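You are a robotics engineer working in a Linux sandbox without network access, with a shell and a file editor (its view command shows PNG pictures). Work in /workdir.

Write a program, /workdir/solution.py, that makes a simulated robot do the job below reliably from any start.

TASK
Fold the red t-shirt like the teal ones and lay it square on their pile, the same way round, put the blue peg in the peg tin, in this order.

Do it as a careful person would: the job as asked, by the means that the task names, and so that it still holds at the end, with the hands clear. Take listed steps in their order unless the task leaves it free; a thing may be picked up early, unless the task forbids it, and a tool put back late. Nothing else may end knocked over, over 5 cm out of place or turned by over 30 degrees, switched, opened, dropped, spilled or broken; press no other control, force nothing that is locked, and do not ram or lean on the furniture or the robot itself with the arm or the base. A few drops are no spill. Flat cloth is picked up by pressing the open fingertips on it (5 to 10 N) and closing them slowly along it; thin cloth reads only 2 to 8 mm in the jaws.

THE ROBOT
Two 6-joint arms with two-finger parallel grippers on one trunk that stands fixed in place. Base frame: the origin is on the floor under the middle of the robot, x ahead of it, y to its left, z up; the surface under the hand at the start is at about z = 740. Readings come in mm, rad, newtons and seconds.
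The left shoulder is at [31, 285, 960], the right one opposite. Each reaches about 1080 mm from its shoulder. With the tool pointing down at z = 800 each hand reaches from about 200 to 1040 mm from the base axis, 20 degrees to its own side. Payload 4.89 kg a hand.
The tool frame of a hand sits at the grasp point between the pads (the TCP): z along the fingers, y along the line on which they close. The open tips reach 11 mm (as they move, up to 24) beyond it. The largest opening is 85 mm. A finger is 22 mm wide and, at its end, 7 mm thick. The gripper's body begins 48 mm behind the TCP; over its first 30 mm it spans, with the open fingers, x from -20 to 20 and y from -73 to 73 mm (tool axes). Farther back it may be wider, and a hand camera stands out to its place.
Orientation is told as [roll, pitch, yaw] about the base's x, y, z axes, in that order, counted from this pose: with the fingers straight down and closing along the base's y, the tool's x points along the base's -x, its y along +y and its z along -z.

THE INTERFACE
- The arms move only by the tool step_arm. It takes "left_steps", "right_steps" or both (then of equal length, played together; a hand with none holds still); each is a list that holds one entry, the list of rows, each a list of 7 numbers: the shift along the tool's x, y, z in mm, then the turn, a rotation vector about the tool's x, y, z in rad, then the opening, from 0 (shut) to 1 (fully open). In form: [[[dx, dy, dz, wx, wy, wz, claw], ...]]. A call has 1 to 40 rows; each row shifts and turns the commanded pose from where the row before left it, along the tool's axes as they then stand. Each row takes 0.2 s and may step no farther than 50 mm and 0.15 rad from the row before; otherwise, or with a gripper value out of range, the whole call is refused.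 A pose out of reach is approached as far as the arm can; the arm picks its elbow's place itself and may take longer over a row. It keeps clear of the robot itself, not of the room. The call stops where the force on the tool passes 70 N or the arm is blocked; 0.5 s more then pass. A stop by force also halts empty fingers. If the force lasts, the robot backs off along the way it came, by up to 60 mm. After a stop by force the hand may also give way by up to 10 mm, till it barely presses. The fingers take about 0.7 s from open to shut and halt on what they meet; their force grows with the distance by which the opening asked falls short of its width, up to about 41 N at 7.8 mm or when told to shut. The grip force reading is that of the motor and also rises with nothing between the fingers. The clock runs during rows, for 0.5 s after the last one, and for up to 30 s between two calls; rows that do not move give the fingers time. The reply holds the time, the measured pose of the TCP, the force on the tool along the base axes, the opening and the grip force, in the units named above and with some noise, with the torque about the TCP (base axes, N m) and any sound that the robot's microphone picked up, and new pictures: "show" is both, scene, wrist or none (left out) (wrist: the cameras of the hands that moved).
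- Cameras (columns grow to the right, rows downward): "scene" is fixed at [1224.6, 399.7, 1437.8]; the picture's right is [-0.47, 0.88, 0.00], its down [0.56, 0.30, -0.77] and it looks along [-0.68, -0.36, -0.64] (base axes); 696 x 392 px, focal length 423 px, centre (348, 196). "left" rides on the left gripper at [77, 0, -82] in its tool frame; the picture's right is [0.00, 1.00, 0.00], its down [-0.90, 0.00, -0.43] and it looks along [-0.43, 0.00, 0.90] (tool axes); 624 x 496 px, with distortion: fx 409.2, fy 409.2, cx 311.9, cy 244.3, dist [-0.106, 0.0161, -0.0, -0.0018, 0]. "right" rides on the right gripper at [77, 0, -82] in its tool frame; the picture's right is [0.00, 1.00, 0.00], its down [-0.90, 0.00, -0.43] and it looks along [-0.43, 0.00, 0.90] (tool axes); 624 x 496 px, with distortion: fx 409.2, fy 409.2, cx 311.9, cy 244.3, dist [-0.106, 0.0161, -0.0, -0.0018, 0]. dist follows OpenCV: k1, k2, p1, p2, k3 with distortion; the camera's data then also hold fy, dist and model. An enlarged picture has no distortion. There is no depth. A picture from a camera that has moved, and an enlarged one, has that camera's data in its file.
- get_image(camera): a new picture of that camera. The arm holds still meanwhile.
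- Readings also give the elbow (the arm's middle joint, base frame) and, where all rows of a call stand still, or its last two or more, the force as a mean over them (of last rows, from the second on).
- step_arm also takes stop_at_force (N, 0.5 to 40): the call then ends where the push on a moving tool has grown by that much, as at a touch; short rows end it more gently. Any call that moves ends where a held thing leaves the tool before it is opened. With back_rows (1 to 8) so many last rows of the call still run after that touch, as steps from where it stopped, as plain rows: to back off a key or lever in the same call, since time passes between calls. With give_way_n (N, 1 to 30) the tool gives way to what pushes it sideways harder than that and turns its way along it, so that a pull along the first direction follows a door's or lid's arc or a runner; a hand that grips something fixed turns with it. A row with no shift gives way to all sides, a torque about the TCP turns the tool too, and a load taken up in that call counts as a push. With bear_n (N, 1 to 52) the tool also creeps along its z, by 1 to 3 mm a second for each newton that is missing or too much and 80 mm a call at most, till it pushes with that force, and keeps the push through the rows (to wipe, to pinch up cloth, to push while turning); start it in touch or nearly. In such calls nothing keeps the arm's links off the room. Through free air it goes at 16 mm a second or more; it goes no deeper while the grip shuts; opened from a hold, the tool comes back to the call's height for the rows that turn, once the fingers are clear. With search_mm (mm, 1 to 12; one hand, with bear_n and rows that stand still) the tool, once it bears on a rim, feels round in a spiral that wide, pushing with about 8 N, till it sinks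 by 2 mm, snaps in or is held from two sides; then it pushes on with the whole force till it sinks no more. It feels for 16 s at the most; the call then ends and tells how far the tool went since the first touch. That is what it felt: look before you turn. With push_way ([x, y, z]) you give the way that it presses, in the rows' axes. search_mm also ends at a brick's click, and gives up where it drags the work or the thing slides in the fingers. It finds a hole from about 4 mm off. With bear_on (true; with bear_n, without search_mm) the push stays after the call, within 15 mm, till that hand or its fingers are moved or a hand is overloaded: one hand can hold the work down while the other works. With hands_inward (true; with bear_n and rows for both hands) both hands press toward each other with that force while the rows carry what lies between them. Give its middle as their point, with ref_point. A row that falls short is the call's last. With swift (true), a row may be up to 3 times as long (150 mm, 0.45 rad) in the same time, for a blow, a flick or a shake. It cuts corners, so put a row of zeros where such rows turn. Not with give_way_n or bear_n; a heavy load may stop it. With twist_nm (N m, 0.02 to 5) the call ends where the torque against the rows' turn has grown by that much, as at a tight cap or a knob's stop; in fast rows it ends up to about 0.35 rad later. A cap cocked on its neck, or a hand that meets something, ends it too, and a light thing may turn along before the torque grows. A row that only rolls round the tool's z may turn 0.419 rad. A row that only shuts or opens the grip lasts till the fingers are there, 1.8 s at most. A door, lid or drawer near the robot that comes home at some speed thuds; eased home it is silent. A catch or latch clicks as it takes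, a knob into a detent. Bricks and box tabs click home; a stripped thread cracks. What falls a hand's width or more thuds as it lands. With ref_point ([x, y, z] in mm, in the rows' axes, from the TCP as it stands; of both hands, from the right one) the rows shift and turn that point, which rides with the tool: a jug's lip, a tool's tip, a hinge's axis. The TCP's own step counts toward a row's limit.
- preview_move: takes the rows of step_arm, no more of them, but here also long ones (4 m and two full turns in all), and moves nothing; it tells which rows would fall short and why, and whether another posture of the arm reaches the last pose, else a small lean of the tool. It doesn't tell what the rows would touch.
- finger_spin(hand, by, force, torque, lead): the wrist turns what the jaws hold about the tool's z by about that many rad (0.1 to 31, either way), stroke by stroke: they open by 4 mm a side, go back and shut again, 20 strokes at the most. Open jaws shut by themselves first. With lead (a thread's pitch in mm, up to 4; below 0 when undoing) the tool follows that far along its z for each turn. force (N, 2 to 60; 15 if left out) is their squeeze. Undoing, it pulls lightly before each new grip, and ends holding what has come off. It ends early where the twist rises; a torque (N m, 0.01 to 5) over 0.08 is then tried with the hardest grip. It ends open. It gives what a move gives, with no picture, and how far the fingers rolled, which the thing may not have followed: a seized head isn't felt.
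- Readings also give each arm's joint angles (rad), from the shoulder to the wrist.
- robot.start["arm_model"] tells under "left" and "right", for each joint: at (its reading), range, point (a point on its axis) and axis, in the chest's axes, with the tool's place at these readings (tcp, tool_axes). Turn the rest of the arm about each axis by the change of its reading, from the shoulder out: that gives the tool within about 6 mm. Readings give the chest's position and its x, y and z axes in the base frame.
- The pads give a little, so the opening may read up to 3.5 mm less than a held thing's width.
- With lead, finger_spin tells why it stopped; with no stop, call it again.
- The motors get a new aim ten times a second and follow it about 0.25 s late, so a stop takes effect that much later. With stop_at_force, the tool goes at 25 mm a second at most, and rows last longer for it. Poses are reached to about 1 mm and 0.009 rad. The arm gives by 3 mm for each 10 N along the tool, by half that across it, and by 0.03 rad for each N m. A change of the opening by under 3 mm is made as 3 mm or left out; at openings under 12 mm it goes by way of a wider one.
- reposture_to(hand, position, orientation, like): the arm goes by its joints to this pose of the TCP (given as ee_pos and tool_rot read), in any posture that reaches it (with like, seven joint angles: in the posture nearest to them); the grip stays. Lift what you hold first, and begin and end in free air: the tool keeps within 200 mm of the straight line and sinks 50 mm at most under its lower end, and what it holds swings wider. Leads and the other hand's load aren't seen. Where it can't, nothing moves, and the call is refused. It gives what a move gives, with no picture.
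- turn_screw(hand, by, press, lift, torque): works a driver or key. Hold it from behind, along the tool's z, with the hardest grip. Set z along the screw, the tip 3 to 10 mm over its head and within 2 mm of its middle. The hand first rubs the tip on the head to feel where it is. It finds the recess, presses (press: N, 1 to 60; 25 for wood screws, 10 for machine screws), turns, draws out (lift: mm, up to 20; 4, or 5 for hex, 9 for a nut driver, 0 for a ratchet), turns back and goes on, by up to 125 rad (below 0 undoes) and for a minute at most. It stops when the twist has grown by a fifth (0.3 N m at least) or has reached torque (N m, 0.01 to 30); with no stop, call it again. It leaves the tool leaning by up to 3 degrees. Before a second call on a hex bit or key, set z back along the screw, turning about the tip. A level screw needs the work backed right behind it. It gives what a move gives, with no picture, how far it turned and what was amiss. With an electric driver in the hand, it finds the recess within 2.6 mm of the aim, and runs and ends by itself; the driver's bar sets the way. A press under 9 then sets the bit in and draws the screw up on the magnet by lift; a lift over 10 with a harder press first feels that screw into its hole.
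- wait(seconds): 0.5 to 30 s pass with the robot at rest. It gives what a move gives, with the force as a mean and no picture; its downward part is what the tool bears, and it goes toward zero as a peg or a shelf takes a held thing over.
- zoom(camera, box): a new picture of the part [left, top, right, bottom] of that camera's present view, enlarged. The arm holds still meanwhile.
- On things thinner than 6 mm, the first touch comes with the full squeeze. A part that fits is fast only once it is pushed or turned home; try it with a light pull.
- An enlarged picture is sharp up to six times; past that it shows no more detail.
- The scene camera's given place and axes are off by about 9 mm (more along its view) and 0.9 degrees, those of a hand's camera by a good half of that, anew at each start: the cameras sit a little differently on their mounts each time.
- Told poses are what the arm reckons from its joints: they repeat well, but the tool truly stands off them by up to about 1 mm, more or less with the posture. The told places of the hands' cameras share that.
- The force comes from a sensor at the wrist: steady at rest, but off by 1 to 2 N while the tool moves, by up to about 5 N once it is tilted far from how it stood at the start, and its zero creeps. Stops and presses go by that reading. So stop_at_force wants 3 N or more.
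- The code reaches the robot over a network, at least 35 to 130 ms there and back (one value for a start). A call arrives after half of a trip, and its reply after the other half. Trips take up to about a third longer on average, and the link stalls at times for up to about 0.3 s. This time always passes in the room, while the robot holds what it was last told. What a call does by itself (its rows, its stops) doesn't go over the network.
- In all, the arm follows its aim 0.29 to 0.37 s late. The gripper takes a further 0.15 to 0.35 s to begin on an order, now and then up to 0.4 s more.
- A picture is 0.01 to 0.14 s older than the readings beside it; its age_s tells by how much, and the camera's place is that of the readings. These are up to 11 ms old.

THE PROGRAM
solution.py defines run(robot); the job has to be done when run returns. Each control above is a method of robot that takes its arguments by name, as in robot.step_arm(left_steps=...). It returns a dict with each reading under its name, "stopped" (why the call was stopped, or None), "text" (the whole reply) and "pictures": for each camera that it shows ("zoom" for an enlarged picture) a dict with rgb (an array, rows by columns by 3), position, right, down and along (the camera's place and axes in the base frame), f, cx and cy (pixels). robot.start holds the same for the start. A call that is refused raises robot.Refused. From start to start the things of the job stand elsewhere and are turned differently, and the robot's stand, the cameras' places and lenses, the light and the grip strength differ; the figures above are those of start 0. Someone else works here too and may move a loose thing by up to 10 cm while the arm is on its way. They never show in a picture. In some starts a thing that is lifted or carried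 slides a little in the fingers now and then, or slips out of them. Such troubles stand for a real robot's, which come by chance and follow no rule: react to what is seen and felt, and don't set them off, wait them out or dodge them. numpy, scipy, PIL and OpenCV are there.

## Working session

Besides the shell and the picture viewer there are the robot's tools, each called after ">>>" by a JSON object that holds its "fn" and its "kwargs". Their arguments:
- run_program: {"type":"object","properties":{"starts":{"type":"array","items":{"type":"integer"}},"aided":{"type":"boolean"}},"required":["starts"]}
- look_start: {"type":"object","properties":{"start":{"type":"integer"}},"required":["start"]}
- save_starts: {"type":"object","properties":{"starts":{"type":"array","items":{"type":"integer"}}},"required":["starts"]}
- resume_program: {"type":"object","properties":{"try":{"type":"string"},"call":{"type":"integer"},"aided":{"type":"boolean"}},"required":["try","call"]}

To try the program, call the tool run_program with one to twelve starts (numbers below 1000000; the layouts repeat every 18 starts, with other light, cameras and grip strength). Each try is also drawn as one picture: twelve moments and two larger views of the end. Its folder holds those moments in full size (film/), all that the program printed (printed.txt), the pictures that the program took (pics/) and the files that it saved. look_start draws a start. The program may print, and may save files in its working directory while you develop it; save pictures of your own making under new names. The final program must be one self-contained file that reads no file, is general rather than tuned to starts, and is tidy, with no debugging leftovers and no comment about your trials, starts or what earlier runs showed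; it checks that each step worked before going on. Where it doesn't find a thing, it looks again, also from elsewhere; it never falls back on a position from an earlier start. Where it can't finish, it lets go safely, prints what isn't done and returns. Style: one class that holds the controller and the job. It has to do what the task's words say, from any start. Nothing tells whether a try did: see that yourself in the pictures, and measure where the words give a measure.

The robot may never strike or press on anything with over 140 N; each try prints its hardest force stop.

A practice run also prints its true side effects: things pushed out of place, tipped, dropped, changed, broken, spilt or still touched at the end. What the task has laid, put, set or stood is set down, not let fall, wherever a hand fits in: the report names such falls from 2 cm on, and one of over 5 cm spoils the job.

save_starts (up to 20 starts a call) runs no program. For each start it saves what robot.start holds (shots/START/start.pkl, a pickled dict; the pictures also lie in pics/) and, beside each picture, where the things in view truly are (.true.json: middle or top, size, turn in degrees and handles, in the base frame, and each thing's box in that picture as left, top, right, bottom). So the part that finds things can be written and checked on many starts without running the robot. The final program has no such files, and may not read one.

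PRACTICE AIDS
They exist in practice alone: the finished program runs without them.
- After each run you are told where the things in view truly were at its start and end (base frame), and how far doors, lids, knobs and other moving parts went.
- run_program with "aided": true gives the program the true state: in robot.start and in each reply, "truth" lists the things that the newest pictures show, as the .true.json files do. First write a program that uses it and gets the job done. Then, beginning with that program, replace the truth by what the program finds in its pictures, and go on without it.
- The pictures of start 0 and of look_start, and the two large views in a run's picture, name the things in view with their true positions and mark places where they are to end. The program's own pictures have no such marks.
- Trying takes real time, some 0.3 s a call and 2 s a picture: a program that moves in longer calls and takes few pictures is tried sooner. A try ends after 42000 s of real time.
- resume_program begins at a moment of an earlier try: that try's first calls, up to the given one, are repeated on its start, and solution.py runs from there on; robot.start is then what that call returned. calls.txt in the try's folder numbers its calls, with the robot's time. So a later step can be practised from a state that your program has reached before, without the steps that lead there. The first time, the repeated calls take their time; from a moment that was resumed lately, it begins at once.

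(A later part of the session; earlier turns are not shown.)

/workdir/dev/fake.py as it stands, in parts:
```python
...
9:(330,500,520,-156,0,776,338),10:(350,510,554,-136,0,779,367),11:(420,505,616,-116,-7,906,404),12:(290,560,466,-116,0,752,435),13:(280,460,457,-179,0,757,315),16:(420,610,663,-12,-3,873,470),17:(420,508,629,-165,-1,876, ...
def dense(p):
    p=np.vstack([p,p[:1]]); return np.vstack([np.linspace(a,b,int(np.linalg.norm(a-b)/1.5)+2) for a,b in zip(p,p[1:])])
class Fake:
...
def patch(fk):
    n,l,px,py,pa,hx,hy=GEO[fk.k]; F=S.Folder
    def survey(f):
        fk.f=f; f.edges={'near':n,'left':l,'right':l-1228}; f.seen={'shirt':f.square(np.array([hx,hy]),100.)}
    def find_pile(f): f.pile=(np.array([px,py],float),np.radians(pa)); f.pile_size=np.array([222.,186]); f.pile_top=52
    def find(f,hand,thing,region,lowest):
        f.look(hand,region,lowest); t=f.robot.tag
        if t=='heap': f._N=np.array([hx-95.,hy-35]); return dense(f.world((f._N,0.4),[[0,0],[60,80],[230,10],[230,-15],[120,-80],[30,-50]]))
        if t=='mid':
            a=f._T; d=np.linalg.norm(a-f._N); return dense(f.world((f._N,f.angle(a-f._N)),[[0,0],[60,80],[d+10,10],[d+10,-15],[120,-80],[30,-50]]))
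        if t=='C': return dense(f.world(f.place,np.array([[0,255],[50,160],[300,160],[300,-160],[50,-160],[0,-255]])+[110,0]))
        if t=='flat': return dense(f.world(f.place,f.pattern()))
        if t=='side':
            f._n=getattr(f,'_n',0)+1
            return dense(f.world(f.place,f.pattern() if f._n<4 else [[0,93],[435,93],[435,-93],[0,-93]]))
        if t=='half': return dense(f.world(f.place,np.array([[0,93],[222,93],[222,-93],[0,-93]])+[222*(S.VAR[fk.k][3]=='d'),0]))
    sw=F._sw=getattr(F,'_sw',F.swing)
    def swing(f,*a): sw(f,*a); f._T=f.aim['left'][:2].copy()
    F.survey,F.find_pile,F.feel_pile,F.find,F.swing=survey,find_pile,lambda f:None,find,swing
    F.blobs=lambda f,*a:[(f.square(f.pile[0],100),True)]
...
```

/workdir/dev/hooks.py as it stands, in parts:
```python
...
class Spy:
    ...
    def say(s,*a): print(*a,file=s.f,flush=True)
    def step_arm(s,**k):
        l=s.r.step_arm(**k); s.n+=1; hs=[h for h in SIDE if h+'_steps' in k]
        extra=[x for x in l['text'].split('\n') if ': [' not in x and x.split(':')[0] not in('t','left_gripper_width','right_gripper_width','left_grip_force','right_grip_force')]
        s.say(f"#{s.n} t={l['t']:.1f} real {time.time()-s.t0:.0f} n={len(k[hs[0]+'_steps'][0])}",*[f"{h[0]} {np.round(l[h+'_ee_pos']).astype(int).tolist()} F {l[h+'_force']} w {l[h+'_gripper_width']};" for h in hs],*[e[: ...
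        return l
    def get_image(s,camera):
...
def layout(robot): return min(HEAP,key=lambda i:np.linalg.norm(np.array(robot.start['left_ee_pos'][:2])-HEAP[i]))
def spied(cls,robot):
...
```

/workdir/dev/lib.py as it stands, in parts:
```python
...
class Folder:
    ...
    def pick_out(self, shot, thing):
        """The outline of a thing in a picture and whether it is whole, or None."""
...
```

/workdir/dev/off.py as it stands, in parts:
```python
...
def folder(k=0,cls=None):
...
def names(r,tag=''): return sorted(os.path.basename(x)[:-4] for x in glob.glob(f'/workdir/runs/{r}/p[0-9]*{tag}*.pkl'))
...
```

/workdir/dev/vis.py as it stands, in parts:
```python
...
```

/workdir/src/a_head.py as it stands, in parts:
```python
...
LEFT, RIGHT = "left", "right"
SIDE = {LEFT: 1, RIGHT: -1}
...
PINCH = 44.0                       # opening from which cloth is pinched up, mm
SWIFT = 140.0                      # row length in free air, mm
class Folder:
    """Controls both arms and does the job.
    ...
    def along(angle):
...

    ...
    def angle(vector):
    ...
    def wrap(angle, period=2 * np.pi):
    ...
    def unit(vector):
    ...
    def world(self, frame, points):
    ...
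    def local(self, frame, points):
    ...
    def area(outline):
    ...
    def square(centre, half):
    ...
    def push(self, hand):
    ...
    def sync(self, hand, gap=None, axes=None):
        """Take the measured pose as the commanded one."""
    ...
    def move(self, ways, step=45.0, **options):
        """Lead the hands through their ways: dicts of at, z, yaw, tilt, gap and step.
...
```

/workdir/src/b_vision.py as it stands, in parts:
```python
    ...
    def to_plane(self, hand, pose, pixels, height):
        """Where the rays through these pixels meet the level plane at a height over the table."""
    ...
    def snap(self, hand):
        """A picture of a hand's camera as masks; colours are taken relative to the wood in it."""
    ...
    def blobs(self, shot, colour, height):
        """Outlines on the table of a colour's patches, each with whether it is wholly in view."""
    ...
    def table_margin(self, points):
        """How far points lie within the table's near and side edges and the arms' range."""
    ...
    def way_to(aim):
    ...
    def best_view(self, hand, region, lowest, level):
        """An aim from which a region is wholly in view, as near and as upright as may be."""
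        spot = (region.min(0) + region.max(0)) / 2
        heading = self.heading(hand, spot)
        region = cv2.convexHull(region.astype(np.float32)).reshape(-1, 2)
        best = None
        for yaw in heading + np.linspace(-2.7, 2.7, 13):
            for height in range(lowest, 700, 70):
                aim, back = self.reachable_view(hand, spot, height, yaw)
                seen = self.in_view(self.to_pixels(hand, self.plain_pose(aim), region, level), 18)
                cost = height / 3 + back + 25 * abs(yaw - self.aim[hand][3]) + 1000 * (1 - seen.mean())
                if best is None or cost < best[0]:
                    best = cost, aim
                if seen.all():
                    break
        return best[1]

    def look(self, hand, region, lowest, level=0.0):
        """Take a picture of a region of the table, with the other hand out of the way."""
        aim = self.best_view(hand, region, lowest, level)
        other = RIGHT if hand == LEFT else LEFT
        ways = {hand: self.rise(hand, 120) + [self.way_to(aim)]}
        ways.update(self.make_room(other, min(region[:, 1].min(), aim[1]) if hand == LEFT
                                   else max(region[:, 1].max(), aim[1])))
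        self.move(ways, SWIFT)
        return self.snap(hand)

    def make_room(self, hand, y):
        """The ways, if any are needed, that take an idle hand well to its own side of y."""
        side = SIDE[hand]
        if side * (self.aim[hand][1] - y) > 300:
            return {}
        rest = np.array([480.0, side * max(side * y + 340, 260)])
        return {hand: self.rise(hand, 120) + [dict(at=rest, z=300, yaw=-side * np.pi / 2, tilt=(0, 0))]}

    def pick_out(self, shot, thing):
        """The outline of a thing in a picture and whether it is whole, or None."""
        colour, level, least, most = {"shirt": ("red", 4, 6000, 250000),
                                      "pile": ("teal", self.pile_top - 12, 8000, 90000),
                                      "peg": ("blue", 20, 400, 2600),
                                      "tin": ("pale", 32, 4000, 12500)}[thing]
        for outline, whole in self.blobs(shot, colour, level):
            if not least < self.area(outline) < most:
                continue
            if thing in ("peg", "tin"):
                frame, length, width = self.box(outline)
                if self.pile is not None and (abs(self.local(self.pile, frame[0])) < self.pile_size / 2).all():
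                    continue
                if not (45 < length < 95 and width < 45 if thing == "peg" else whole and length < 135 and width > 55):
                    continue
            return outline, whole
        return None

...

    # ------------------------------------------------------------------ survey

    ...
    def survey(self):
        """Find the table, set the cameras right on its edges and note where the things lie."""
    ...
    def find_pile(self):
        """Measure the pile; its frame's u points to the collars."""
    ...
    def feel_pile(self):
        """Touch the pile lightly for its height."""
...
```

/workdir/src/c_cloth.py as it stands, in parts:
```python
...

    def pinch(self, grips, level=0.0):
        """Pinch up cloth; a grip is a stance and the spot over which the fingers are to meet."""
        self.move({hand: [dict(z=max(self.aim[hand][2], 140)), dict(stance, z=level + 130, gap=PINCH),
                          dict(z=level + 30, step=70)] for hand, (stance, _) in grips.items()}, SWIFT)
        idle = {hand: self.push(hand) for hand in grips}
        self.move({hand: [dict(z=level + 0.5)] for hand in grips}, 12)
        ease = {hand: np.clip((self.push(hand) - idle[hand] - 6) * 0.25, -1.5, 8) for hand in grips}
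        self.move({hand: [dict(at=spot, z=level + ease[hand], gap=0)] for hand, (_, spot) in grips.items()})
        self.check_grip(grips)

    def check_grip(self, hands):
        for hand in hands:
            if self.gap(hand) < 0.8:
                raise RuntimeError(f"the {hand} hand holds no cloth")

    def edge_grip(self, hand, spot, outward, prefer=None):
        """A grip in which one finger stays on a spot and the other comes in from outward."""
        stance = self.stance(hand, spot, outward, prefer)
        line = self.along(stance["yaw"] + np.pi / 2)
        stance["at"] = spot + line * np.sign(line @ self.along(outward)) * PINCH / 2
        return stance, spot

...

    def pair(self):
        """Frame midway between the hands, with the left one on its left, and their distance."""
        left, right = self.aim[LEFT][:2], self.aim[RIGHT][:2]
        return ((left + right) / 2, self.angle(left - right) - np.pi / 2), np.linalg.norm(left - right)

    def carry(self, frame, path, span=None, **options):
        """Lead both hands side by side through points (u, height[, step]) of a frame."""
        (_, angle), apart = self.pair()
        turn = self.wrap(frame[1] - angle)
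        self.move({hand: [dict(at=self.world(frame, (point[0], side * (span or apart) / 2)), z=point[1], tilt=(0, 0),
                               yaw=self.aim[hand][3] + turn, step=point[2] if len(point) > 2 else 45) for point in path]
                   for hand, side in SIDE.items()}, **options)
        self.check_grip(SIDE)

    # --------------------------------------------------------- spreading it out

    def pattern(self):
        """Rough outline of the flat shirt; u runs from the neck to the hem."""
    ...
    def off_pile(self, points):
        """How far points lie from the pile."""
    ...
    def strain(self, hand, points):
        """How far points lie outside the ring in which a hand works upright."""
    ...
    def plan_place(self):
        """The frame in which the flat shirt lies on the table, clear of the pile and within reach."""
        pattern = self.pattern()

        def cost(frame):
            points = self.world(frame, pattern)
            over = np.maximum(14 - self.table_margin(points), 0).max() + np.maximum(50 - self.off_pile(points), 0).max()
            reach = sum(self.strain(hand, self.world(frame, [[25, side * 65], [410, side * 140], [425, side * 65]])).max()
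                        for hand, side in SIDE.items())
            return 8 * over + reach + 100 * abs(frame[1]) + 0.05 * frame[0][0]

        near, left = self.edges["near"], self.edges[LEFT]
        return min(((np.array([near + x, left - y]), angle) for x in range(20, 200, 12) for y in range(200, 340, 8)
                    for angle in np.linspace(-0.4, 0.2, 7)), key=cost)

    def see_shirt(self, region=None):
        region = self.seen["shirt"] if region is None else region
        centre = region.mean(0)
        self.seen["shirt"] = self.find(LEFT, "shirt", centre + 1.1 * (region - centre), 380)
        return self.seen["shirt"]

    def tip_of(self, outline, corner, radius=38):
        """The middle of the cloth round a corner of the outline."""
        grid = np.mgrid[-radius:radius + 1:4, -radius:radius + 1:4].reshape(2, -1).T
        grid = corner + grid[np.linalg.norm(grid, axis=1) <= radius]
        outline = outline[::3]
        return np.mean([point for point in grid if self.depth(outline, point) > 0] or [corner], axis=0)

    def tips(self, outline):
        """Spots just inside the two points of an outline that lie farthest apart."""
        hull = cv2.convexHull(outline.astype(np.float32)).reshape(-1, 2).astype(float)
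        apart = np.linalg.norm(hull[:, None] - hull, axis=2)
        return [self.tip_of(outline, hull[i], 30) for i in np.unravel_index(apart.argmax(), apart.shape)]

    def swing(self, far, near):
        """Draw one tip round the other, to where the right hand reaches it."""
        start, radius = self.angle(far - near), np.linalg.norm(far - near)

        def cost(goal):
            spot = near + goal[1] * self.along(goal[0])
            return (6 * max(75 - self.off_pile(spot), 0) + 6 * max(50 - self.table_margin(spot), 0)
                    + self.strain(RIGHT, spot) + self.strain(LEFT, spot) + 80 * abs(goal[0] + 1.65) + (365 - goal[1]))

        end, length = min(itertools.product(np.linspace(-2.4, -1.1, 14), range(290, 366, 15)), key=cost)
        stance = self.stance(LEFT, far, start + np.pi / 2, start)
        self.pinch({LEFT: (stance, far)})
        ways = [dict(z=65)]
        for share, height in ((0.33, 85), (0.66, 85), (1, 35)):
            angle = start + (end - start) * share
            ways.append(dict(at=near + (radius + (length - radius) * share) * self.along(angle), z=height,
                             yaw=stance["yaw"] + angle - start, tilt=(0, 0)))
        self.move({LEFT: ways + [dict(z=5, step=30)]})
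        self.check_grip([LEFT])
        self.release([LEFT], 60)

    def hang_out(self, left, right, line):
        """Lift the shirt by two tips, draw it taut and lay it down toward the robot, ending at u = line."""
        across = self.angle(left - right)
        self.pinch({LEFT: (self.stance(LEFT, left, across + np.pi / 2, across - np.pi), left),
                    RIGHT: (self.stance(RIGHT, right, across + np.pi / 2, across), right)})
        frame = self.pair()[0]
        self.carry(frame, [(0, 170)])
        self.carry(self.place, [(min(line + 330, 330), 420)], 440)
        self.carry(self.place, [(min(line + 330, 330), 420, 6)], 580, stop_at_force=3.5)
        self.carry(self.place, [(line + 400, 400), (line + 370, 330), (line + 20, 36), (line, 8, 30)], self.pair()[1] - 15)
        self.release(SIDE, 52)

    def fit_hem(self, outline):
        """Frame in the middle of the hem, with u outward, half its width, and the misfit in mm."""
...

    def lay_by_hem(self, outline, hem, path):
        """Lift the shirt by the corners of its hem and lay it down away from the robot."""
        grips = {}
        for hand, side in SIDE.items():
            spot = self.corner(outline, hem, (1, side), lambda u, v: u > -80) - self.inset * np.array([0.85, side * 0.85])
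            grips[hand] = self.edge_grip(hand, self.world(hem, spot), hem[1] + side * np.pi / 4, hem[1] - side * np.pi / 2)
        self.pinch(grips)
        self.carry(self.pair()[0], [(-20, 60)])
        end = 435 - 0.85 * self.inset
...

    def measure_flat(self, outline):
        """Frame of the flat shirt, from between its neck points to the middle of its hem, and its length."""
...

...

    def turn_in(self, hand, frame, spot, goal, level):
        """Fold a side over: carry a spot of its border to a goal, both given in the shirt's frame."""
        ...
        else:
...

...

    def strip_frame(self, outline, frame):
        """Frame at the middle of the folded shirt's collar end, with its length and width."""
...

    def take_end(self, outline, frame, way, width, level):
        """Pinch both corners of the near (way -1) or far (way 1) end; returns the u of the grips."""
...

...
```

View /workdir/v/a.png

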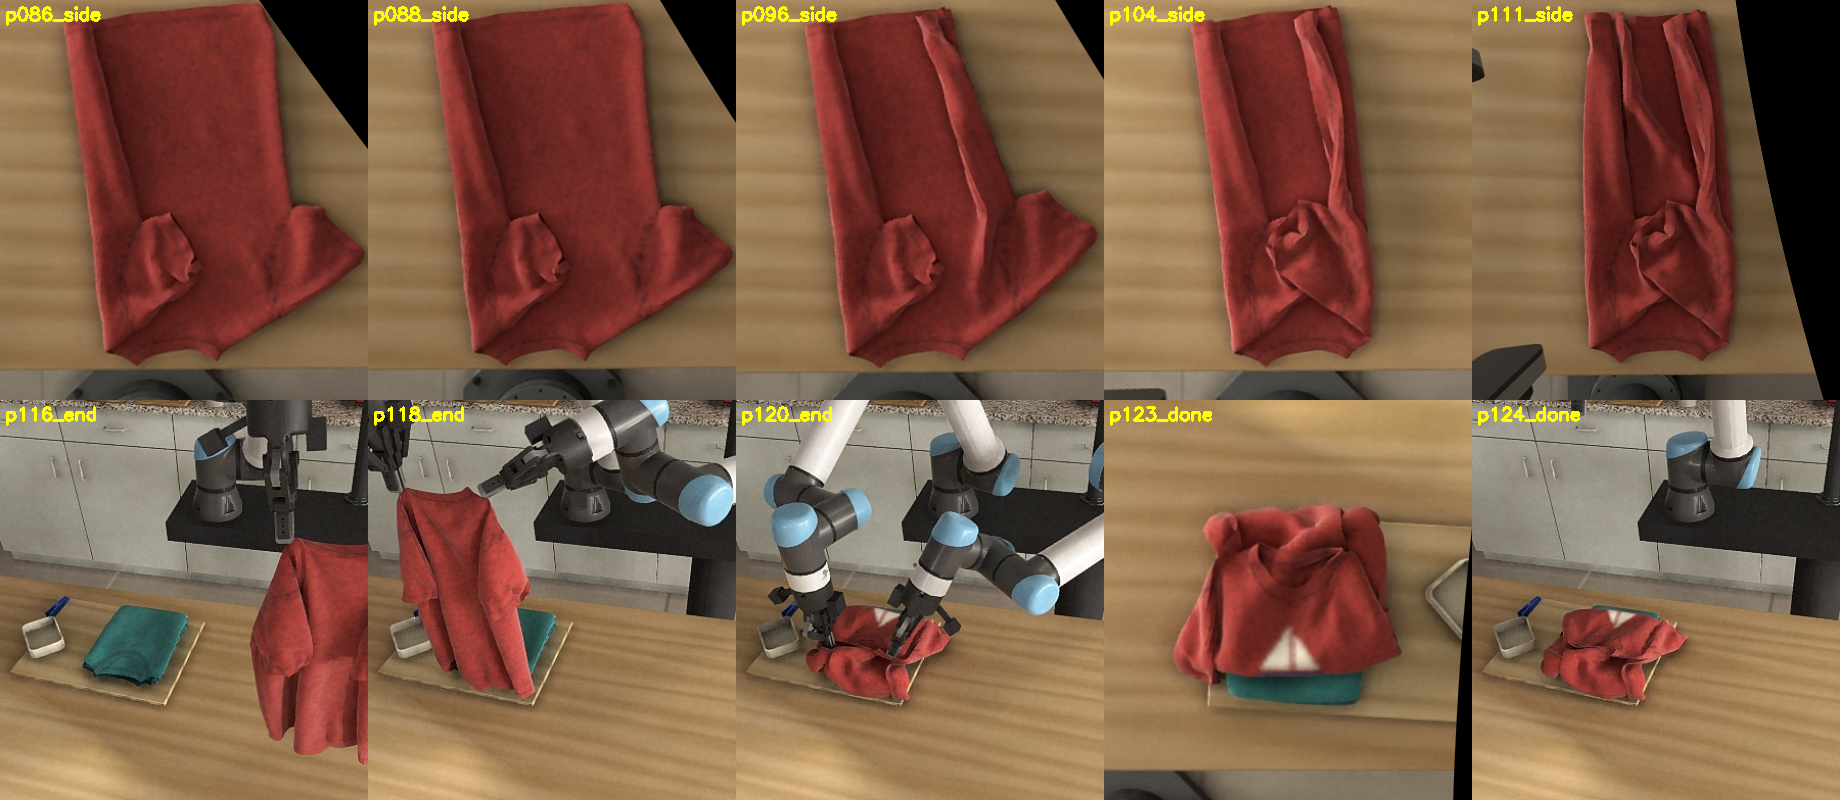

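```bash
cd /workdir; python3 - <<'E'
s=open('src/b_vision.py').read()
a=s.index('    def look('); b=s.index('    def pick_out')
s=s[:a]+'''    def look(self, hand, region, lowest, level=0.0):
        """Take a picture of a region of the table, with the other hand out of the way."""
        aim = self.best_view(hand, region, lowest, level)
        self.make_way(hand, np.vstack([region, aim[:2]]))
        self.move({hand: self.rise(hand, 120) + [self.way_to(aim)]}, SWIFT)
        return self.snap(hand)

    def make_way(self, hand, points):
        """Take the other hand well to its own side of the points at which a hand is to work."""
        other = RIGHT if hand == LEFT else LEFT
        side = SIDE[other]
        limit = (side * np.array(points)[:, 1]).max()
        if side * self.aim[other][1] < limit + 270:
            rest = np.array([480.0, side * max(limit + 350, 300)])
            self.move({other: self.rise(other, 120) + [dict(at=rest, z=250, yaw=-side * np.pi / 2, tilt=(0, 0))]}, SWIFT)

'''+s[b:]
s=s.replace("for height in range(lowest, 700, 70):","for height in range(lowest, 600, 70):")
a=s.index('    # ------------------------------------------------------------------ survey')
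s=s[:a]+'''    def see_shirt(self, region=None):
        """The shirt's outline, pieced together from as many pictures as it takes."""
        corner = np.array([0, -1300])
        red, seen = np.zeros((2, 2400, 1500), np.uint8)
        border = np.array([[4, 4], [620, 4], [620, 288], [418, 288], [418, 492], [206, 492], [206, 288], [4, 288], [4, 4]])
        border = np.vstack([np.linspace(a, b, 12) for a, b in zip(border, border[1:])])
        region = self.seen["shirt"] if region is None else region
        region = region + 22 * np.sign(region - region.mean(0))
        elsewhere = [np.array([x, y]) for y in (350, 50, 620, -300, -650) for x in (500, 800)]
        for _ in range(14):
            hand = LEFT if region[:, 1].mean() > -200 else RIGHT
            shot = self.look(hand, region, 380)
            cv2.fillPoly(seen, [np.int32(self.to_plane(hand, shot["pose"], border, 4).round() - corner)], 1)
            for outline, _ in self.blobs(shot, "red", 4):
                cv2.fillPoly(red, [np.int32(outline.round() - corner)], 1)
            contours = cv2.findContours(red, cv2.RETR_EXTERNAL, cv2.CHAIN_APPROX_NONE)[0]
            cells = max(contours, key=cv2.contourArea).reshape(-1, 2) if contours else None
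            if cells is None or self.area(cells) < 3000:
                if not elsewhere:
                    break
                region = self.square(elsewhere.pop(0), 190)
                continue
            unsure = cells[cv2.erode(seen, np.ones((7, 7), np.uint8))[cells[:, 1], cells[:, 0]] == 0]
            if not len(unsure):
                self.seen["shirt"] = (cells + corner).astype(float)
                return self.seen["shirt"]
            region = np.vstack([self.square(point, 70) for point in unsure[::10] + corner])
        raise RuntimeError("the shirt isn't to be seen")

'''+s[a:]
s=s.replace('''{"shirt": ("red", 4, 6000, 250000),''','''{"shirt": ("red", 4, 3000, 250000),''')
open('src/b_vision.py','w').write(s)

s=open('src/c_cloth.py').read()
a=s.index('    def pinch'); b=s.index('    def check_grip')
s=s[:a]+'''    def pinch(self, grips, level=0.0):
        """Pinch up cloth; a grip is a stance, the spot at which the fingers meet, and how far they rise."""
        self.move({hand: [dict(z=max(self.aim[hand][2], 130)), dict(grip[0], z=level + 130, gap=PINCH),
                          dict(z=level + 30, step=70)] for hand, grip in grips.items()}, SWIFT)
        idle = {hand: self.push(hand) for hand in grips}
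        self.move({hand: [dict(z=level + 0.5)] for hand in grips}, 12)
        ways = {}
        for hand, (stance, spot, rise) in grips.items():
            ease = np.clip((self.push(hand) - idle[hand] - 6) * 0.25, -1.5, 10)
            ways[hand] = [dict(at=stance["at"] + (spot - stance["at"]) * share, gap=gap,
                               z=level + ease + rise * (1 - gap / PINCH))
                          for share, gap in ((0.1, 30), (0.35, 15), (0.7, 0), (1, 0))]
            if np.allclose(spot, stance["at"]):
                ways[hand] = ways[hand][-1:]
        self.move(ways)

'''+s[b:]
a=s.index('    def edge_grip'); b=s.index('    def pair')
s=s[:a]+'''    def edge_grip(self, hand, spot, outward, prefer=None, thickness=0.0):
        """A grip in which one finger stays on a spot while the other comes in along the table from outward."""
        stance = self.stance(hand, spot, outward, prefer)
        line = self.along(stance["yaw"] + np.pi / 2)
        line *= np.sign(line @ self.along(outward))
        stance["at"] = spot + line * PINCH / 2
        stance["tilt"] = stance["tilt"] + thickness / PINCH * self.along(self.angle(line) + np.pi / 2)
        return stance, spot, thickness

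    def release(self, hands, gap=PINCH, wipe=(0, 0)):
        ways = {}
        for hand in hands:
            at, z = self.aim[hand][:2], self.aim[hand][2]
            ways[hand] = [dict(gap=gap), dict(at=at + wipe, z=z + 2, step=15), dict(z=z + 40, step=25), dict(z=z + 85)]
        self.move(ways)

'''+s[b:]
a=s.index('    def carry'); b=s.index('    # --------------------------------------------------------- spreading')
s=s[:a]+'''    def carry(self, frame, path, span=None, **options):
        """Lead both hands side by side through points (u, height, row length, lean toward +u) of a frame."""
        (_, angle), apart = self.pair()
        turn = self.wrap(frame[1] - angle)
        path = [(*point, 45, 0)[:4] if len(point) == 2 else (*point, 0)[:4] for point in path]
        self.move({hand: [dict(at=self.world(frame, (u, side * (span or apart) / 2)), z=z, step=step,
                               yaw=self.aim[hand][3] + turn, tilt=lean * self.along(frame[1] + np.pi / 2))
                          for u, z, step, lean in path] for hand, side in SIDE.items()}, **options)
        self.check_grip(SIDE)

'''+s[b:]
a=s.index('    def see_shirt'); b=s.index('    def tip_of')
s=s[:a]+s[b:]
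s=s.replace("np.maximum(50 - self.off_pile(points), 0).max()","np.maximum(clearance - self.off_pile(points), 0).max()")
s=s.replace("        pattern = self.pattern()\n","        pattern = self.pattern()\n        clearance = np.where(pattern[:, 0] > 220, 105, 55)\n")
s=s.replace("100 * abs(frame[1])","250 * abs(frame[1])")
s=s.replace("self.pinch({LEFT: (stance, far)})","self.make_way(LEFT, [far, near + length * self.along(end)])\n        self.pinch({LEFT: (stance, far, 0)})")
s=s.replace("across - np.pi), left),","across - np.pi), left, 0),").replace("across), right)})","across), right, 0)})")
s=s.replace("""        self.carry(self.place, [(line + 400, 400), (line + 370, 330), (line + 20, 36), (line, 8, 30)], self.pair()[1] - 15)""",
"""        self.carry(self.place, [(line + 400, 400), (line + 370, 330), (line + 20, 36), (line, 8, 30)], self.pair()[1] - 12)""")
a=s.index('    def lay_by_hem'); b=s.index('    def measure_flat')
s=s[:a]+'''    def corner_grip(self, hand, outline, frame, side, inset, prefer):
        """A grip on a corner of the hem; returns it with the spot in the frame."""
        spot = self.corner(outline, frame, (1, side), lambda u, v: u > u.max() - 110) - inset * np.array([1, side])
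        return self.edge_grip(hand, self.world(frame, spot), frame[1] + side * np.pi / 4, prefer, 2), spot

    def lay_by_hem(self, outline, hem, lift):
        """Raise the shirt by the corners of its hem till the collar falls back, and draw it out flat."""
        self.pinch({hand: self.corner_grip(hand, outline, hem, side, self.inset, hem[1] - side * np.pi / 2)[0]
                    for hand, side in SIDE.items()})
        self.carry(self.pair()[0], [(-20, 60)])
        self.carry(self.place, [(230, 160)])
        self.carry(self.place, [(230, 160, 5)], 340, stop_at_force=3.5)
        span = self.pair()[1] - 10
        end = 435 - self.inset
        self.carry(self.place, [(120, lift - 50), (20, lift)], span)
        self.carry(self.place, [(120, lift - 40), (end - 25, 32), (end, 7, 25)], span)
        self.release(SIDE, PINCH, 12 * self.along(self.place[1]))

'''+s[b:]
a=s.index('    def turn_in'); b=s.index('    def strip_frame')
s=s[:a]+'''    def turn_in(self, hand, grip, frame, path, outward):
        """Fold a side over: lead a grip through points (u, v, height) of the shirt's frame and lay it down."""
        points = self.world(frame, np.array(path)[:, :2])
        self.make_way(hand, np.vstack([points, grip[1]]))
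        self.pinch({hand: grip})
        self.move({hand: [dict(at=point, z=z, step=30, tilt=self.lean * (i + 1) / len(path) * self.along(outward - np.pi / 2))
                          for i, (point, (_, _, z)) in enumerate(zip(points, path))]})
        self.check_grip([hand])
        self.release([hand], 30, -25 * self.along(outward))

    def handiest(self, frame, spot, goal):
        points = self.world(frame, [spot, goal + 140 * self.lean * self.unit(goal - spot)])
        return LEFT if self.strain(LEFT, points).max() < self.strain(RIGHT, points).max() + 30 else RIGHT

    def fold_sleeve(self, frame, side, level, tug):
        outline = self.seen["shirt"]
        tip = self.corner(outline, frame, (0, side), lambda u, v: u < 280)
        spot = tip + self.unit(self.local(frame, self.tip_of(outline, self.world(frame, tip), 50)) - tip) * (self.inset + 10)
        goal = np.array([spot[0], side * (self.pile_size[1] + 2) - spot[1]])
        hand, outward = self.handiest(frame, spot, goal), frame[1] + side * np.pi / 2
        radius = abs(spot[1] - goal[1]) / 2
        path = [(*(spot + (goal - spot) * share - (back * tug, 0)), level + rise * radius)
                for share, rise, back in ((0.1, 0.35, 0), (0.5, 0.85, 0.6), (0.88, 0.35, 1), (1, 0.1, 1), (1, 0, 0))]
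        self.turn_in(hand, self.edge_grip(hand, self.world(frame, spot), outward, frame[1], 2), frame, path, outward)

    def fold_corner(self, frame, side, length):
        goal = np.array([length - self.inset - 6, side * (self.pile_size[1] - 16 - self.half_width + self.inset)])
        hand = self.handiest(frame, np.array([length, side * self.half_width]), goal)
        if self.across:
            spot = self.corner(self.seen["shirt"], frame, (1, side), lambda u, v: u > u.max() - 110) - [16, side * self.inset]
            grip = self.edge_grip(hand, self.world(frame, spot), frame[1] + side * np.pi / 2, frame[1], 2)
        else:
            grip, spot = self.corner_grip(hand, self.seen["shirt"], frame, side, self.inset, frame[1])
        path = [(*(spot + (goal - spot) * share - (back, 0)), z)
                for share, back, z in ((0.15, 8, 45), (0.6, 22, 75), (1.15, 22, 45), (1.05, 5, 18), (1, 0, 11))]
        self.turn_in(hand, grip, frame, path, frame[1] + side * np.pi / 2)

'''+s[b:]
a=s.index('    def take_end')
s=s[:a]+'''    def take_end(self, outline, frame, way, inset, level, thickness):
        """Pinch both corners of the near (way -1) or far (way 1) end; returns the u of the grips."""
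        u = np.mean([self.corner(outline, frame, (way, 0), lambda _, v: abs(v - side * 62) < 14)[0] for side in (1, -1)])
        u -= way * inset
        self.pinch({hand: self.edge_grip(hand, self.world(frame, (u, side * 64)), frame[1] + (way < 0) * np.pi,
                                         frame[1] - side * np.pi / 2, thickness) for hand, side in SIDE.items()}, level)
        return u

    def fold_over(self, frame, start, end, arc):
        """Carry the held end of the strip over to u = end."""
        radius, way = abs(end - start) / 2, np.sign(end - start)
        self.carry(frame, [(start + (end - start) * share, 20 + rise * arc * radius, 32, way * lean)
                           for share, rise, lean in ((0.08, 0.3, 0), (0.5, 1, 0.2), (0.88, 0.4, 0.4), (1, 0, 0.4))])
        self.release(SIDE, 34, way * 20 * self.along(frame[1]))

    def lift_onto_pile(self, frame, held, tail, way):
        """Peel the folded shirt off by one end and lay it on the pile, moving toward way."""
        size, top = self.pile_size[0], self.pile_top
        hang, back = abs(tail - held), np.sign(tail - held)
        self.carry(frame, [(held + back * 15, 50, 25), (tail - back * 50, hang - 20, 35), (tail - back * 30, hang + top + 35, 35)])
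        first = -way * size / 2
        self.carry(self.pile, [(first, hang + top + 35), (first, hang + top + 35), (first + way * 3, hang + top + 6, 12)])
        self.carry(self.pile, [(first + way * (hang - 18), top + 36, 25, way * 0.3), (first + way * hang, top + 10, 12, way * 0.4)])
        self.release(SIDE, 44, way * 16 * self.along(self.pile[1]))
'''
open('src/c_cloth.py','w').write(s)

s=open('dev/hooks.py').read()
s=s.replace("        t=next(","        pickle.dump({k:v for k,v in s.owner.__dict__.items() if not callable(v) and k not in('robot','reading')},open(f's{s.n:03d}.pkl','wb'))\n        t=next(")
s=s.replace("*[e[:130] for e in extra]","*[e[:200] for e in extra]")
open('dev/hooks.py','w').write(s)
E
cat > dev/t2.py <<'E'
# lift, inset, order, across, lean, tug, ending, arc
VAR={0:(330,22,'HS',0,0.55,0,'bf',.7), 7:(300,16,'HS',1,0.55,0,'bc',.7), 16:(270,22,'S',0,0.55,25,'bf',.4), 13:(300,22,'HS',0,0.0,0,'df',.4),
     8:(270,16,'HS',0,0.55,0,'bf',.4), 9:(330,22,'S',0,0.55,40,'bc',.7), 6:(300,22,'HS',1,0.55,0,'df',.7), 1:(300,22,'S',0,0.0,25,'bf',.7),
     10:(270,22,'HS',1,0.55,0,'bc',.4), 4:(300,22,'S',0,0.55,10,'df',.4), 12:(330,16,'HS',1,0.0,0,'bf',.7), 5:(300,28,'HS',0,0.55,15,'bc',.7)}
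def finish(f,spy,frame,ending,arc):
    o=f.seen['shirt']; frame,length,width=f.strip_frame(o,frame); spy.say('RES strip',round(length),round(width))
    spy.tag='end'; size=f.pile_size[0]
    if ending[0]=='d':
        u=f.take_end(o,frame,-1,26,0.5,4); f.fold_over(frame,u,2*size-4-u+ (length-435),arc)
    else:
        u=f.take_end(o,frame,1,34,0.5,6); f.fold_over(frame,u,2*size-6-u,arc)
    spy.tag='half'; o=f.see_shirt(f.world(frame,np.array([[0,100],[0,-100],[230,100],[230,-100]])+[215*(ending[0]=='d'),0]))
    p=f.local(frame,o); spy.say('RES half',p.min(0).round(),p.max(0).round())
    frame=f.world(frame,(0,(p[:,1].min()+p[:,1].max())/2)),frame[1]
    spy.tag='lift'; way=1 if ending=='bf' else -1
    tail=f.corner(o,frame,(-way,0))[0]
    held=f.take_end(o,frame,way,36,1,9); f.lift_onto_pile(frame,held,tail,1 if ending=='bc' else -1)
    spy.tag='done'
    sh=f.look(RIGHT,f.square(f.pile[0],150),380,70)
    o=f.blobs(sh,'red',f.pile_top+8)[0][0]; p=f.local(f.pile,o); spy.say('RES done',p.min(0).round(),p.max(0).round(),(f.pile_size/2).round())
    spy.get_image('scene'); print('ok')
def watch(f,spy):
    carry=f.carry
    def seen_carry(frame,path,*a,**kw):
        carry(frame,path,*a,**kw)
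        if spy.tag in('hem','end','lift') and len(path)>1: spy.get_image('scene')
    f.carry=seen_carry
def run(robot):
    if robot.start['t']>1: return resumed(robot)
    f,spy=spied(Folder,robot); k=layout(robot); watch(f,spy)
    lift,f.inset,order,f.across,f.lean,tug,ending,arc=VAR[k]; spy.say('RES',k,VAR[k])
    try:
        spy.tag='survey'; f.survey()
        spy.tag='pile'; f.find_pile(); f.feel_pile(); f.find_pile()
        f.place=f.plan_place()
        spy.say('RES pile',f.pile[0].round(1),round(np.degrees(f.pile[1]),1),f.pile_size.round(),round(f.pile_top,1),'place',f.place,f.edges)
        spy.tag='heap'; o=f.see_shirt()
        near,far=sorted(f.tips(o),key=lambda p:p[0]); spy.say('RES tips',near.round(),far.round())
        f.swing(far,near)
        spy.tag='mid'; o=f.see_shirt(np.vstack([o,f.square(f.aim[LEFT][:2],20)]))
        right,left=sorted(f.tips(o),key=lambda p:p[1]); spy.say('RES tips',right.round(),left.round())
        f.hang_out(left,right,100)
        spy.tag='C'; o=f.see_shirt(f.world(f.place,[[70,255],[70,-255],[390,170],[390,-190]]))
        hem,half,mis=f.fit_hem(o); spy.say('RES C',f.local(f.place,hem[0]).round(),round(hem[1]-f.place[1],3),round(half),round(mis,1),round(f.area(o)))
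        spy.tag='hem'; f.lay_by_hem(o,hem,lift)
        spy.tag='flat'; o=f.see_shirt(f.world(f.place,f.pattern()))
        hem,f.half_width,mis=f.fit_hem(o); frame,length=f.measure_flat(o); f.frame,f.length=frame,length
        spy.say('RES flat',f.local(f.place,frame[0]).round(),round(frame[1]-f.place[1],3),round(length),round(f.half_width),round(mis,1),round(f.area(o)))
        if length<390 or mis>12:
            spy.tag='hem'; f.lay_by_hem(o,hem,350)
            spy.tag='flat'; o=f.see_shirt(f.world(f.place,f.pattern()))
            hem,f.half_width,mis=f.fit_hem(o); frame,length=f.measure_flat(o); f.frame,f.length=frame,length
            if length<390 or mis>12: raise RuntimeError('not flat')
        spy.tag='side'
        if order=='HS':
            for s in(1,-1): f.fold_corner(frame,s,length); f.see_shirt()
        for s in(1,-1): f.fold_sleeve(frame,s,11 if s>0 else 16,tug); f.see_shirt()
        finish(f,spy,frame,ending,arc)
    except Exception as e:
        spy.say(traceback.format_exc()); print('FAIL',spy.tag,str(e)[:80])
        try: spy.tag='fail'; spy.get_image('scene')
        except Exception: pass
def revive(robot):
    import base64,zlib
    spy=Spy(robot); f=Folder.__new__(Folder); f.__dict__.update(pickle.loads(zlib.decompress(base64.b64decode(STATE))))
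    f.robot=spy; spy.owner=f; f.say=spy.say; f.reading=robot.start
    for h in SIDE: f.sync(h)
    watch(f,spy); return f,spy
def resumed(robot):
    import os
    f,spy=revive(robot); ending=('bf','bc','df')[os.urandom(1)[0]%3]; print(ending,time.time(),os.getcwd(),os.path.exists('/workdir/runs'))
    try:
        spy.tag='side'; f.see_shirt(); finish(f,spy,f.place,ending,.6)
    except Exception as e:
        spy.say(traceback.format_exc()); print('FAIL',spy.tag,str(e)[:80])
E
cat src/a_head.py src/b_vision.py src/c_cloth.py src/d_peg.py > dev/lib.py
grep "RES pile" runs/007_start1/log.txt; sed -n 100,106p runs/007_start1/calls.txt | cut -c1-150
```

```text
RES pile [ 631.2 -462.2] -1.9 [221. 187.] 51.6 place (array([439.98122443, -71.71987093]), np.float64(0.10000000000000009)) {'near': np.float64(419.98122442932777), 'left': np.float64(208.28012906934126), 'right': np.float64(-1019.8215604066893)}
100 151.2 s step_arm
101 153.8 s step_arm
102 156.1 s step_arm
103 159.5 s step_arm
104 159.6 s get_image
105 162.5 s step_arm
106 163.8 s step_arm
```

```bash
cd /workdir; cat > /tmp/a.py <<'E'
import sys,base64,zlib; sys.path.insert(0,'/workdir/dev')
from off import *
r='007_start1'; f=folder(1)
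sh=shot(f,r,names(r,'_done')[0]); sh=shot(f,r,'p104_side')
f.edges={'near':420.,'left':208.,'right':-1020.}; f.pile=(np.array([631.2,-462.2]),np.radians(-1.9)); f.pile_size=np.array([221.,187]); f.pile_top=51.6
f.place=(f.world((np.array([440.,-71.7]),.1),(-8,9)),0.08); f.seen={'shirt':f.pick_out(sh,'shirt')[0][::20]}; f.lean=.5
d={k:v for k,v in f.__dict__.items() if k not in('robot','reading')}
open('/workdir/dev/state.py','w').write('STATE=%r\n'%base64.b64encode(zlib.compress(pickle.dumps(d))).decode())
E
python3 /tmp/a.py; python3 - <<'E'
s=open('/workdir/dev/fake.py').read()
s=s.replace("    def find(f,hand,thing,region,lowest):\n        f.look(hand,region,lowest); t=f.robot.tag","    def find(f,region=None):\n        f.seen['shirt']=find2(f,f.seen['shirt'] if region is None else region); return f.seen['shirt']\n    def find2(f,region):\n        f.look('left',region,380); t=f.robot.tag")
s=s.replace("F.find,F.swing=","F.see_shirt,F.swing=").replace("f._n<4","f._n<2*len(S.VAR[fk.k][2])").replace("S.VAR[fk.k][3]=='d'","S.VAR[fk.k][6]=='df'")
open('/workdir/dev/fake.py','w').write(s)
E
cat dev/lib.py dev/hooks.py dev/state.py dev/t2.py > solution.py; python3 dev/fake.py 0 7 16 13 8 9 6 1 10 4 12 5
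cat > /tmp/b.py <<'E'
import sys,time; sys.path.insert(0,'/workdir/dev')
from off import *
r='007_start13'; f=folder(13); f.edges={'near':280,'left':470,'right':-760}
ns=names(r,'_flat'); it=iter(ns)
def look(h,region,low):
    n=next(it); print(n,region.min(0).round(),region.max(0).round()); return shot(f,r,n)
f.look=look; t=time.time(); o=f.see_shirt(f.square(np.array([550,200.]),200)); print(len(o),f.area(o),time.time()-t,f.fit_hem(o))
E
python3 /tmp/b.py
```

```text
ok
0 t 130 place [  20 -256] -0.1 {}
ok
7 t 134 place [  80 -224] -0.3 {}
ok
16 t 110 place [  20 -264] -0.1 {('mid', 'r'): [799.97, 0.64, 1.6, 436.74], ('end', 'r'): [799.96, 0.68, 1.6, 436.74]}
ok
13 t 133 place [ 176 -208] -0.4 {}
ok
8 t 133 place [ 164 -200] -0.4 {}
ok
9 t 110 place [ 104 -224] -0.3 {}
ok
6 t 135 place [ 188 -200] -0.4 {('half', 'r'): [799.82, 0.6, 1.6, 436.74]}
ok
1 t 116 place [  32 -288] 0.2 {('heap', 'l'): [799.98, 0.69, 1.67, 702.0], ('lift', 'l'): [799.98, 0.92, 1.13, 596.37]}
ok
10 t 134 place [ 176 -208] -0.4 {('mid', 'l'): [799.99, 0.87, 2.63, 634.77]}
ok
4 t 106 place [  92 -240] -0.2 {}
ok
12 t 131 place [  68 -248] -0.2 {}
ok
5 t 131 place [  44 -280] -0.2 {}
p053_flat [328. -22.] [772. 422.]
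p055_flat [547 -93] [800 110]
p057_flat [ 555 -100] [774  48]
p059_flat [ 563 -101] [773  46]
p061_flat [ 563 -101] [773  46]
p063_flat [ 563 -101] [773  46]
p065_flat [ 564 -101] [774  46]
1452 146287.0 0.12280964851379395 ((array([752.25311492, 109.33408909]), np.float64(-0.2981976861330613)), np.float64(161.5607416336745), np.float64(0.9471827030446816))
```

```bash
cd /workdir; sed -i 's/return 8 \* over + reach + 250 \* abs(frame\[1\]) + 0.05 \* frame\[0\]\[0\]/return 8 * over + 0.6 * reach + 200 * abs(frame[1]) + 0.2 * frame[0][0]/' src/c_cloth.py; cat src/a_head.py src/b_vision.py src/c_cloth.py src/d_peg.py > dev/lib.py; cat dev/lib.py dev/hooks.py dev/state.py dev/t2.py > solution.py; python3 dev/fake.py 0 7 16 13 8 9 6 1 10 4 12 5 | grep -v ok
```

```text
0 t 130 place [  20 -256] -0.1 {}
7 t 134 place [  80 -224] -0.3 {}
16 t 110 place [  20 -256] -0.1 {('mid', 'r'): [800.0, 0.65, 1.6, 436.74], ('end', 'r'): [799.98, 0.67, 1.6, 436.74]}
13 t 133 place [ 176 -208] -0.4 {}
8 t 133 place [ 164 -200] -0.4 {}
9 t 110 place [ 104 -224] -0.3 {}
6 t 135 place [ 188 -200] -0.4 {('half', 'r'): [799.82, 0.6, 1.6, 436.74]}
1 t 116 place [  32 -288] 0.2 {('heap', 'l'): [799.98, 0.69, 1.67, 702.0], ('lift', 'l'): [799.98, 0.92, 1.13, 596.37]}
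10 t 134 place [ 176 -208] -0.4 {('mid', 'l'): [799.99, 0.87, 2.63, 634.77]}
4 t 106 place [  92 -240] -0.2 {}
12 t 133 place [  80 -272] 0.0 {}
5 t 131 place [  44 -280] -0.2 {}
```

```bash
cd /workdir; python3 - <<'E'
import re,numpy as np,json
G={}
for k in (0,1,4,5,6,7,8,9,10,12,13,16):
    l=[x for x in open(f'runs/007_start{k}/log.txt') if 'RES pile' in x][0].replace('np.float64','')
    n=[float(x) for x in re.findall(r'-?\d+\.?\d*(?:e-?\d+)?',l)]
    T=json.load(open(f'shots/{k}/pics/000_scene.true.json'))['things']; h=T[0]['centre']
    G[k]=(round(n[-3]),round(n[-2]),round(n[0]),round(n[1]),round(n[2]),int(h[0]),int(h[1])); print(k,G[k],'strip',round(n[-2]-n[1]-93),'pile x',round(n[0]-n[-3]),n[3:6])
G[11]=(420,505,616,-116,-7,906,404);G[17]=(420,508,629,-165,-1,876,334)
s=open('dev/fake.py').read(); a=s.index('GEO='); b=s.index('def dense')
open('dev/fake.py','w').write(s[:a]+'GEO=%r\n'%G+s[b:])
E
python3 dev/fake.py 0 7 16 13 8 9 6 1 10 4 12 5 | grep -v ok
```

```text
0 (370, 457, 532, -211, 7, 842, 307) strip 575 pile x 162 [220.0, 186.0, 51.2]
1 (420, 208, 631, -462, -2, 843, 62) strip 577 pile x 211 [221.0, 187.0, 51.6]
4 (559, 270, 451, -106, 4, 716, 388) strip 284 pile x -108 [221.0, 187.0, 51.0]
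5 (319, 608, 521, -66, 3, 706, 485) strip 581 pile x 202 [221.0, 186.0, 51.5]
6 (269, 659, 468, 27, 0, 651, 518) strip 540 pile x 199 [221.0, 186.0, 51.4]
7 (270, 459, 426, -181, 0, 743, 320) strip 547 pile x 156 [222.0, 187.0, 50.9]
8 (270, 460, 462, -169, 5, 767, 304) strip 536 pile x 193 [221.0, 186.0, 51.0]
9 (321, 509, 521, -156, -2, 776, 338) strip 571 pile x 200 [221.0, 186.0, 50.3]
10 (319, 509, 554, -133, -6, 779, 367) strip 549 pile x 235 [220.0, 186.0, 51.2]
12 (269, 558, 466, -117, -2, 752, 435) strip 582 pile x 197 [223.0, 189.0, 51.3]
13 (269, 459, 454, -187, 8, 757, 315) strip 554 pile x 185 [221.0, 187.0, 49.3]
16 (421, 610, 661, -13, -3, 873, 470) strip 530 pile x 240 [222.0, 188.0, 51.4]
0 t 130 place [  20 -256] -0.1 {}
7 t 134 place [ 188 -336] 0.1 {('mid', 'r'): [799.95, 0.67, 1.9, 420.22]}
16 t 110 place [  20 -256] -0.1 {('mid', 'r'): [799.99, 0.65, 1.6, 436.74], ('end', 'r'): [800.0, 0.68, 1.6, 436.74]}
13 t 133 place [ 188 -208] -0.4 {('mid', 'l'): [799.99, 0.6, 2.63, 586.66]}
8 t 133 place [ 188 -320] 0.2 {('mid', 'r'): [800.0, 0.86, 1.94, 420.57], ('end', 'r'): [799.99, 0.7, 1.93, 420.41]}
9 t 110 place [  44 -240] -0.2 {}
6 t 135 place [ 188 -200] -0.4 {}
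1 t 115 place [  44 -280] 0.1 {('heap', 'l'): [799.98, 0.69, 1.67, 702.0], ('lift', 'l'): [799.99, 0.92, 1.13, 603.01]}
10 t 133 place [  32 -240] -0.2 {}
4 t 117 place [  56 -272] 0.0 {('mid', 'l'): [800.0, 1.16, 1.67, 567.91], ('mid', 'r'): [799.99, 1.15, 1.74, 424.86], ('end', 'l'): [799.98, 0.69, 2.64, 662.13], ('end', 'r'): [799.98, 0.68, 2.29, 453.54], ('half', 'r'): [799.83, 0.68, 1.97, 421.13], ('half', 'l'): [799.91, 0.69, 2.64, 886.21], ('lift', 'l'): [799.99, 0.7, 2.64, 550.14], ('lift', 'r'): [799.98, 0.69, 1.97, 383.19]}
12 t 132 place [ 104 -272] 0.0 {}
5 t 131 place [  44 -248] -0.2 {}
```

```bash
cd /workdir; python3 - <<'E'
s=open('src/c_cloth.py').read()
s=s.replace("np.maximum(14 - self.table_margin(points), 0).max()","np.maximum(margin - self.table_margin(points), 0).max()")
s=s.replace("        clearance = np.where(pattern[:, 0] > 220, 105, 55)\n","        clearance = np.where(pattern[:, 0] > 220, 100, 32)\n        margin = np.where(pattern[:, 0] > 50, 0, 25)\n")
s=s.replace("for x in range(20, 200, 12) for y in range(200, 340, 8)","for x in range(25, 120, 10) for y in range(215, 310, 5)")
s=s.replace("np.linspace(-0.4, 0.2, 7)","np.linspace(-0.3, 0.15, 10)")
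s=s.replace("(line + 20, 36), (line, 8, 30)]","(line + 20, 38), (line, 11, 30)]")
s=s.replace("""        goal = np.array([spot[0], side * (self.pile_size[1] + 2) - spot[1]])""","""        spot[1] -= side * max(58 - self.off_pile(self.world(frame, spot + (0, side * PINCH / 2))), 0)
        goal = np.array([spot[0], side * (self.pile_size[1] + 2) - spot[1]])""")
open('src/c_cloth.py','w').write(s)
s=open('dev/fake.py').read().replace("4: (559, 270,","4: (270, 559,"); open('dev/fake.py','w').write(s)
E
cat src/a_head.py src/b_vision.py src/c_cloth.py src/d_peg.py > dev/lib.py; cat dev/lib.py dev/hooks.py dev/state.py dev/t2.py > solution.py; python3 dev/fake.py 0 7 16 13 8 9 6 1 10 4 12 5 | grep -v ok
```

```text
0 t 132 place [  25 -285] 0.0 {}
7 t 132 place [  75 -255] 0.0 {}
16 t 111 place [  35 -230] -0.15 {('mid', 'r'): [799.92, 0.66, 1.6, 436.74], ('end', 'r'): [799.99, 0.61, 1.6, 436.74]}
13 t 130 place [  75 -255] 0.0 {}
8 t 127 place [  75 -240] -0.1 {}
9 t 109 place [  35 -280] 0.0 {}
6 t 133 place [  85 -230] -0.2 {}
1 t 117 place [  25 -255] 0.0 {('heap', 'l'): [799.98, 0.69, 1.67, 702.0], ('lift', 'l'): [799.9, 0.92, 1.19, 578.47]}
10 t 133 place [  55 -255] 0.0 {}
4 t 108 place [  95 -275] -0.05 {}
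12 t 132 place [  95 -295] 0.0 {}
5 t 132 place [  55 -295] 0.0 {}
```

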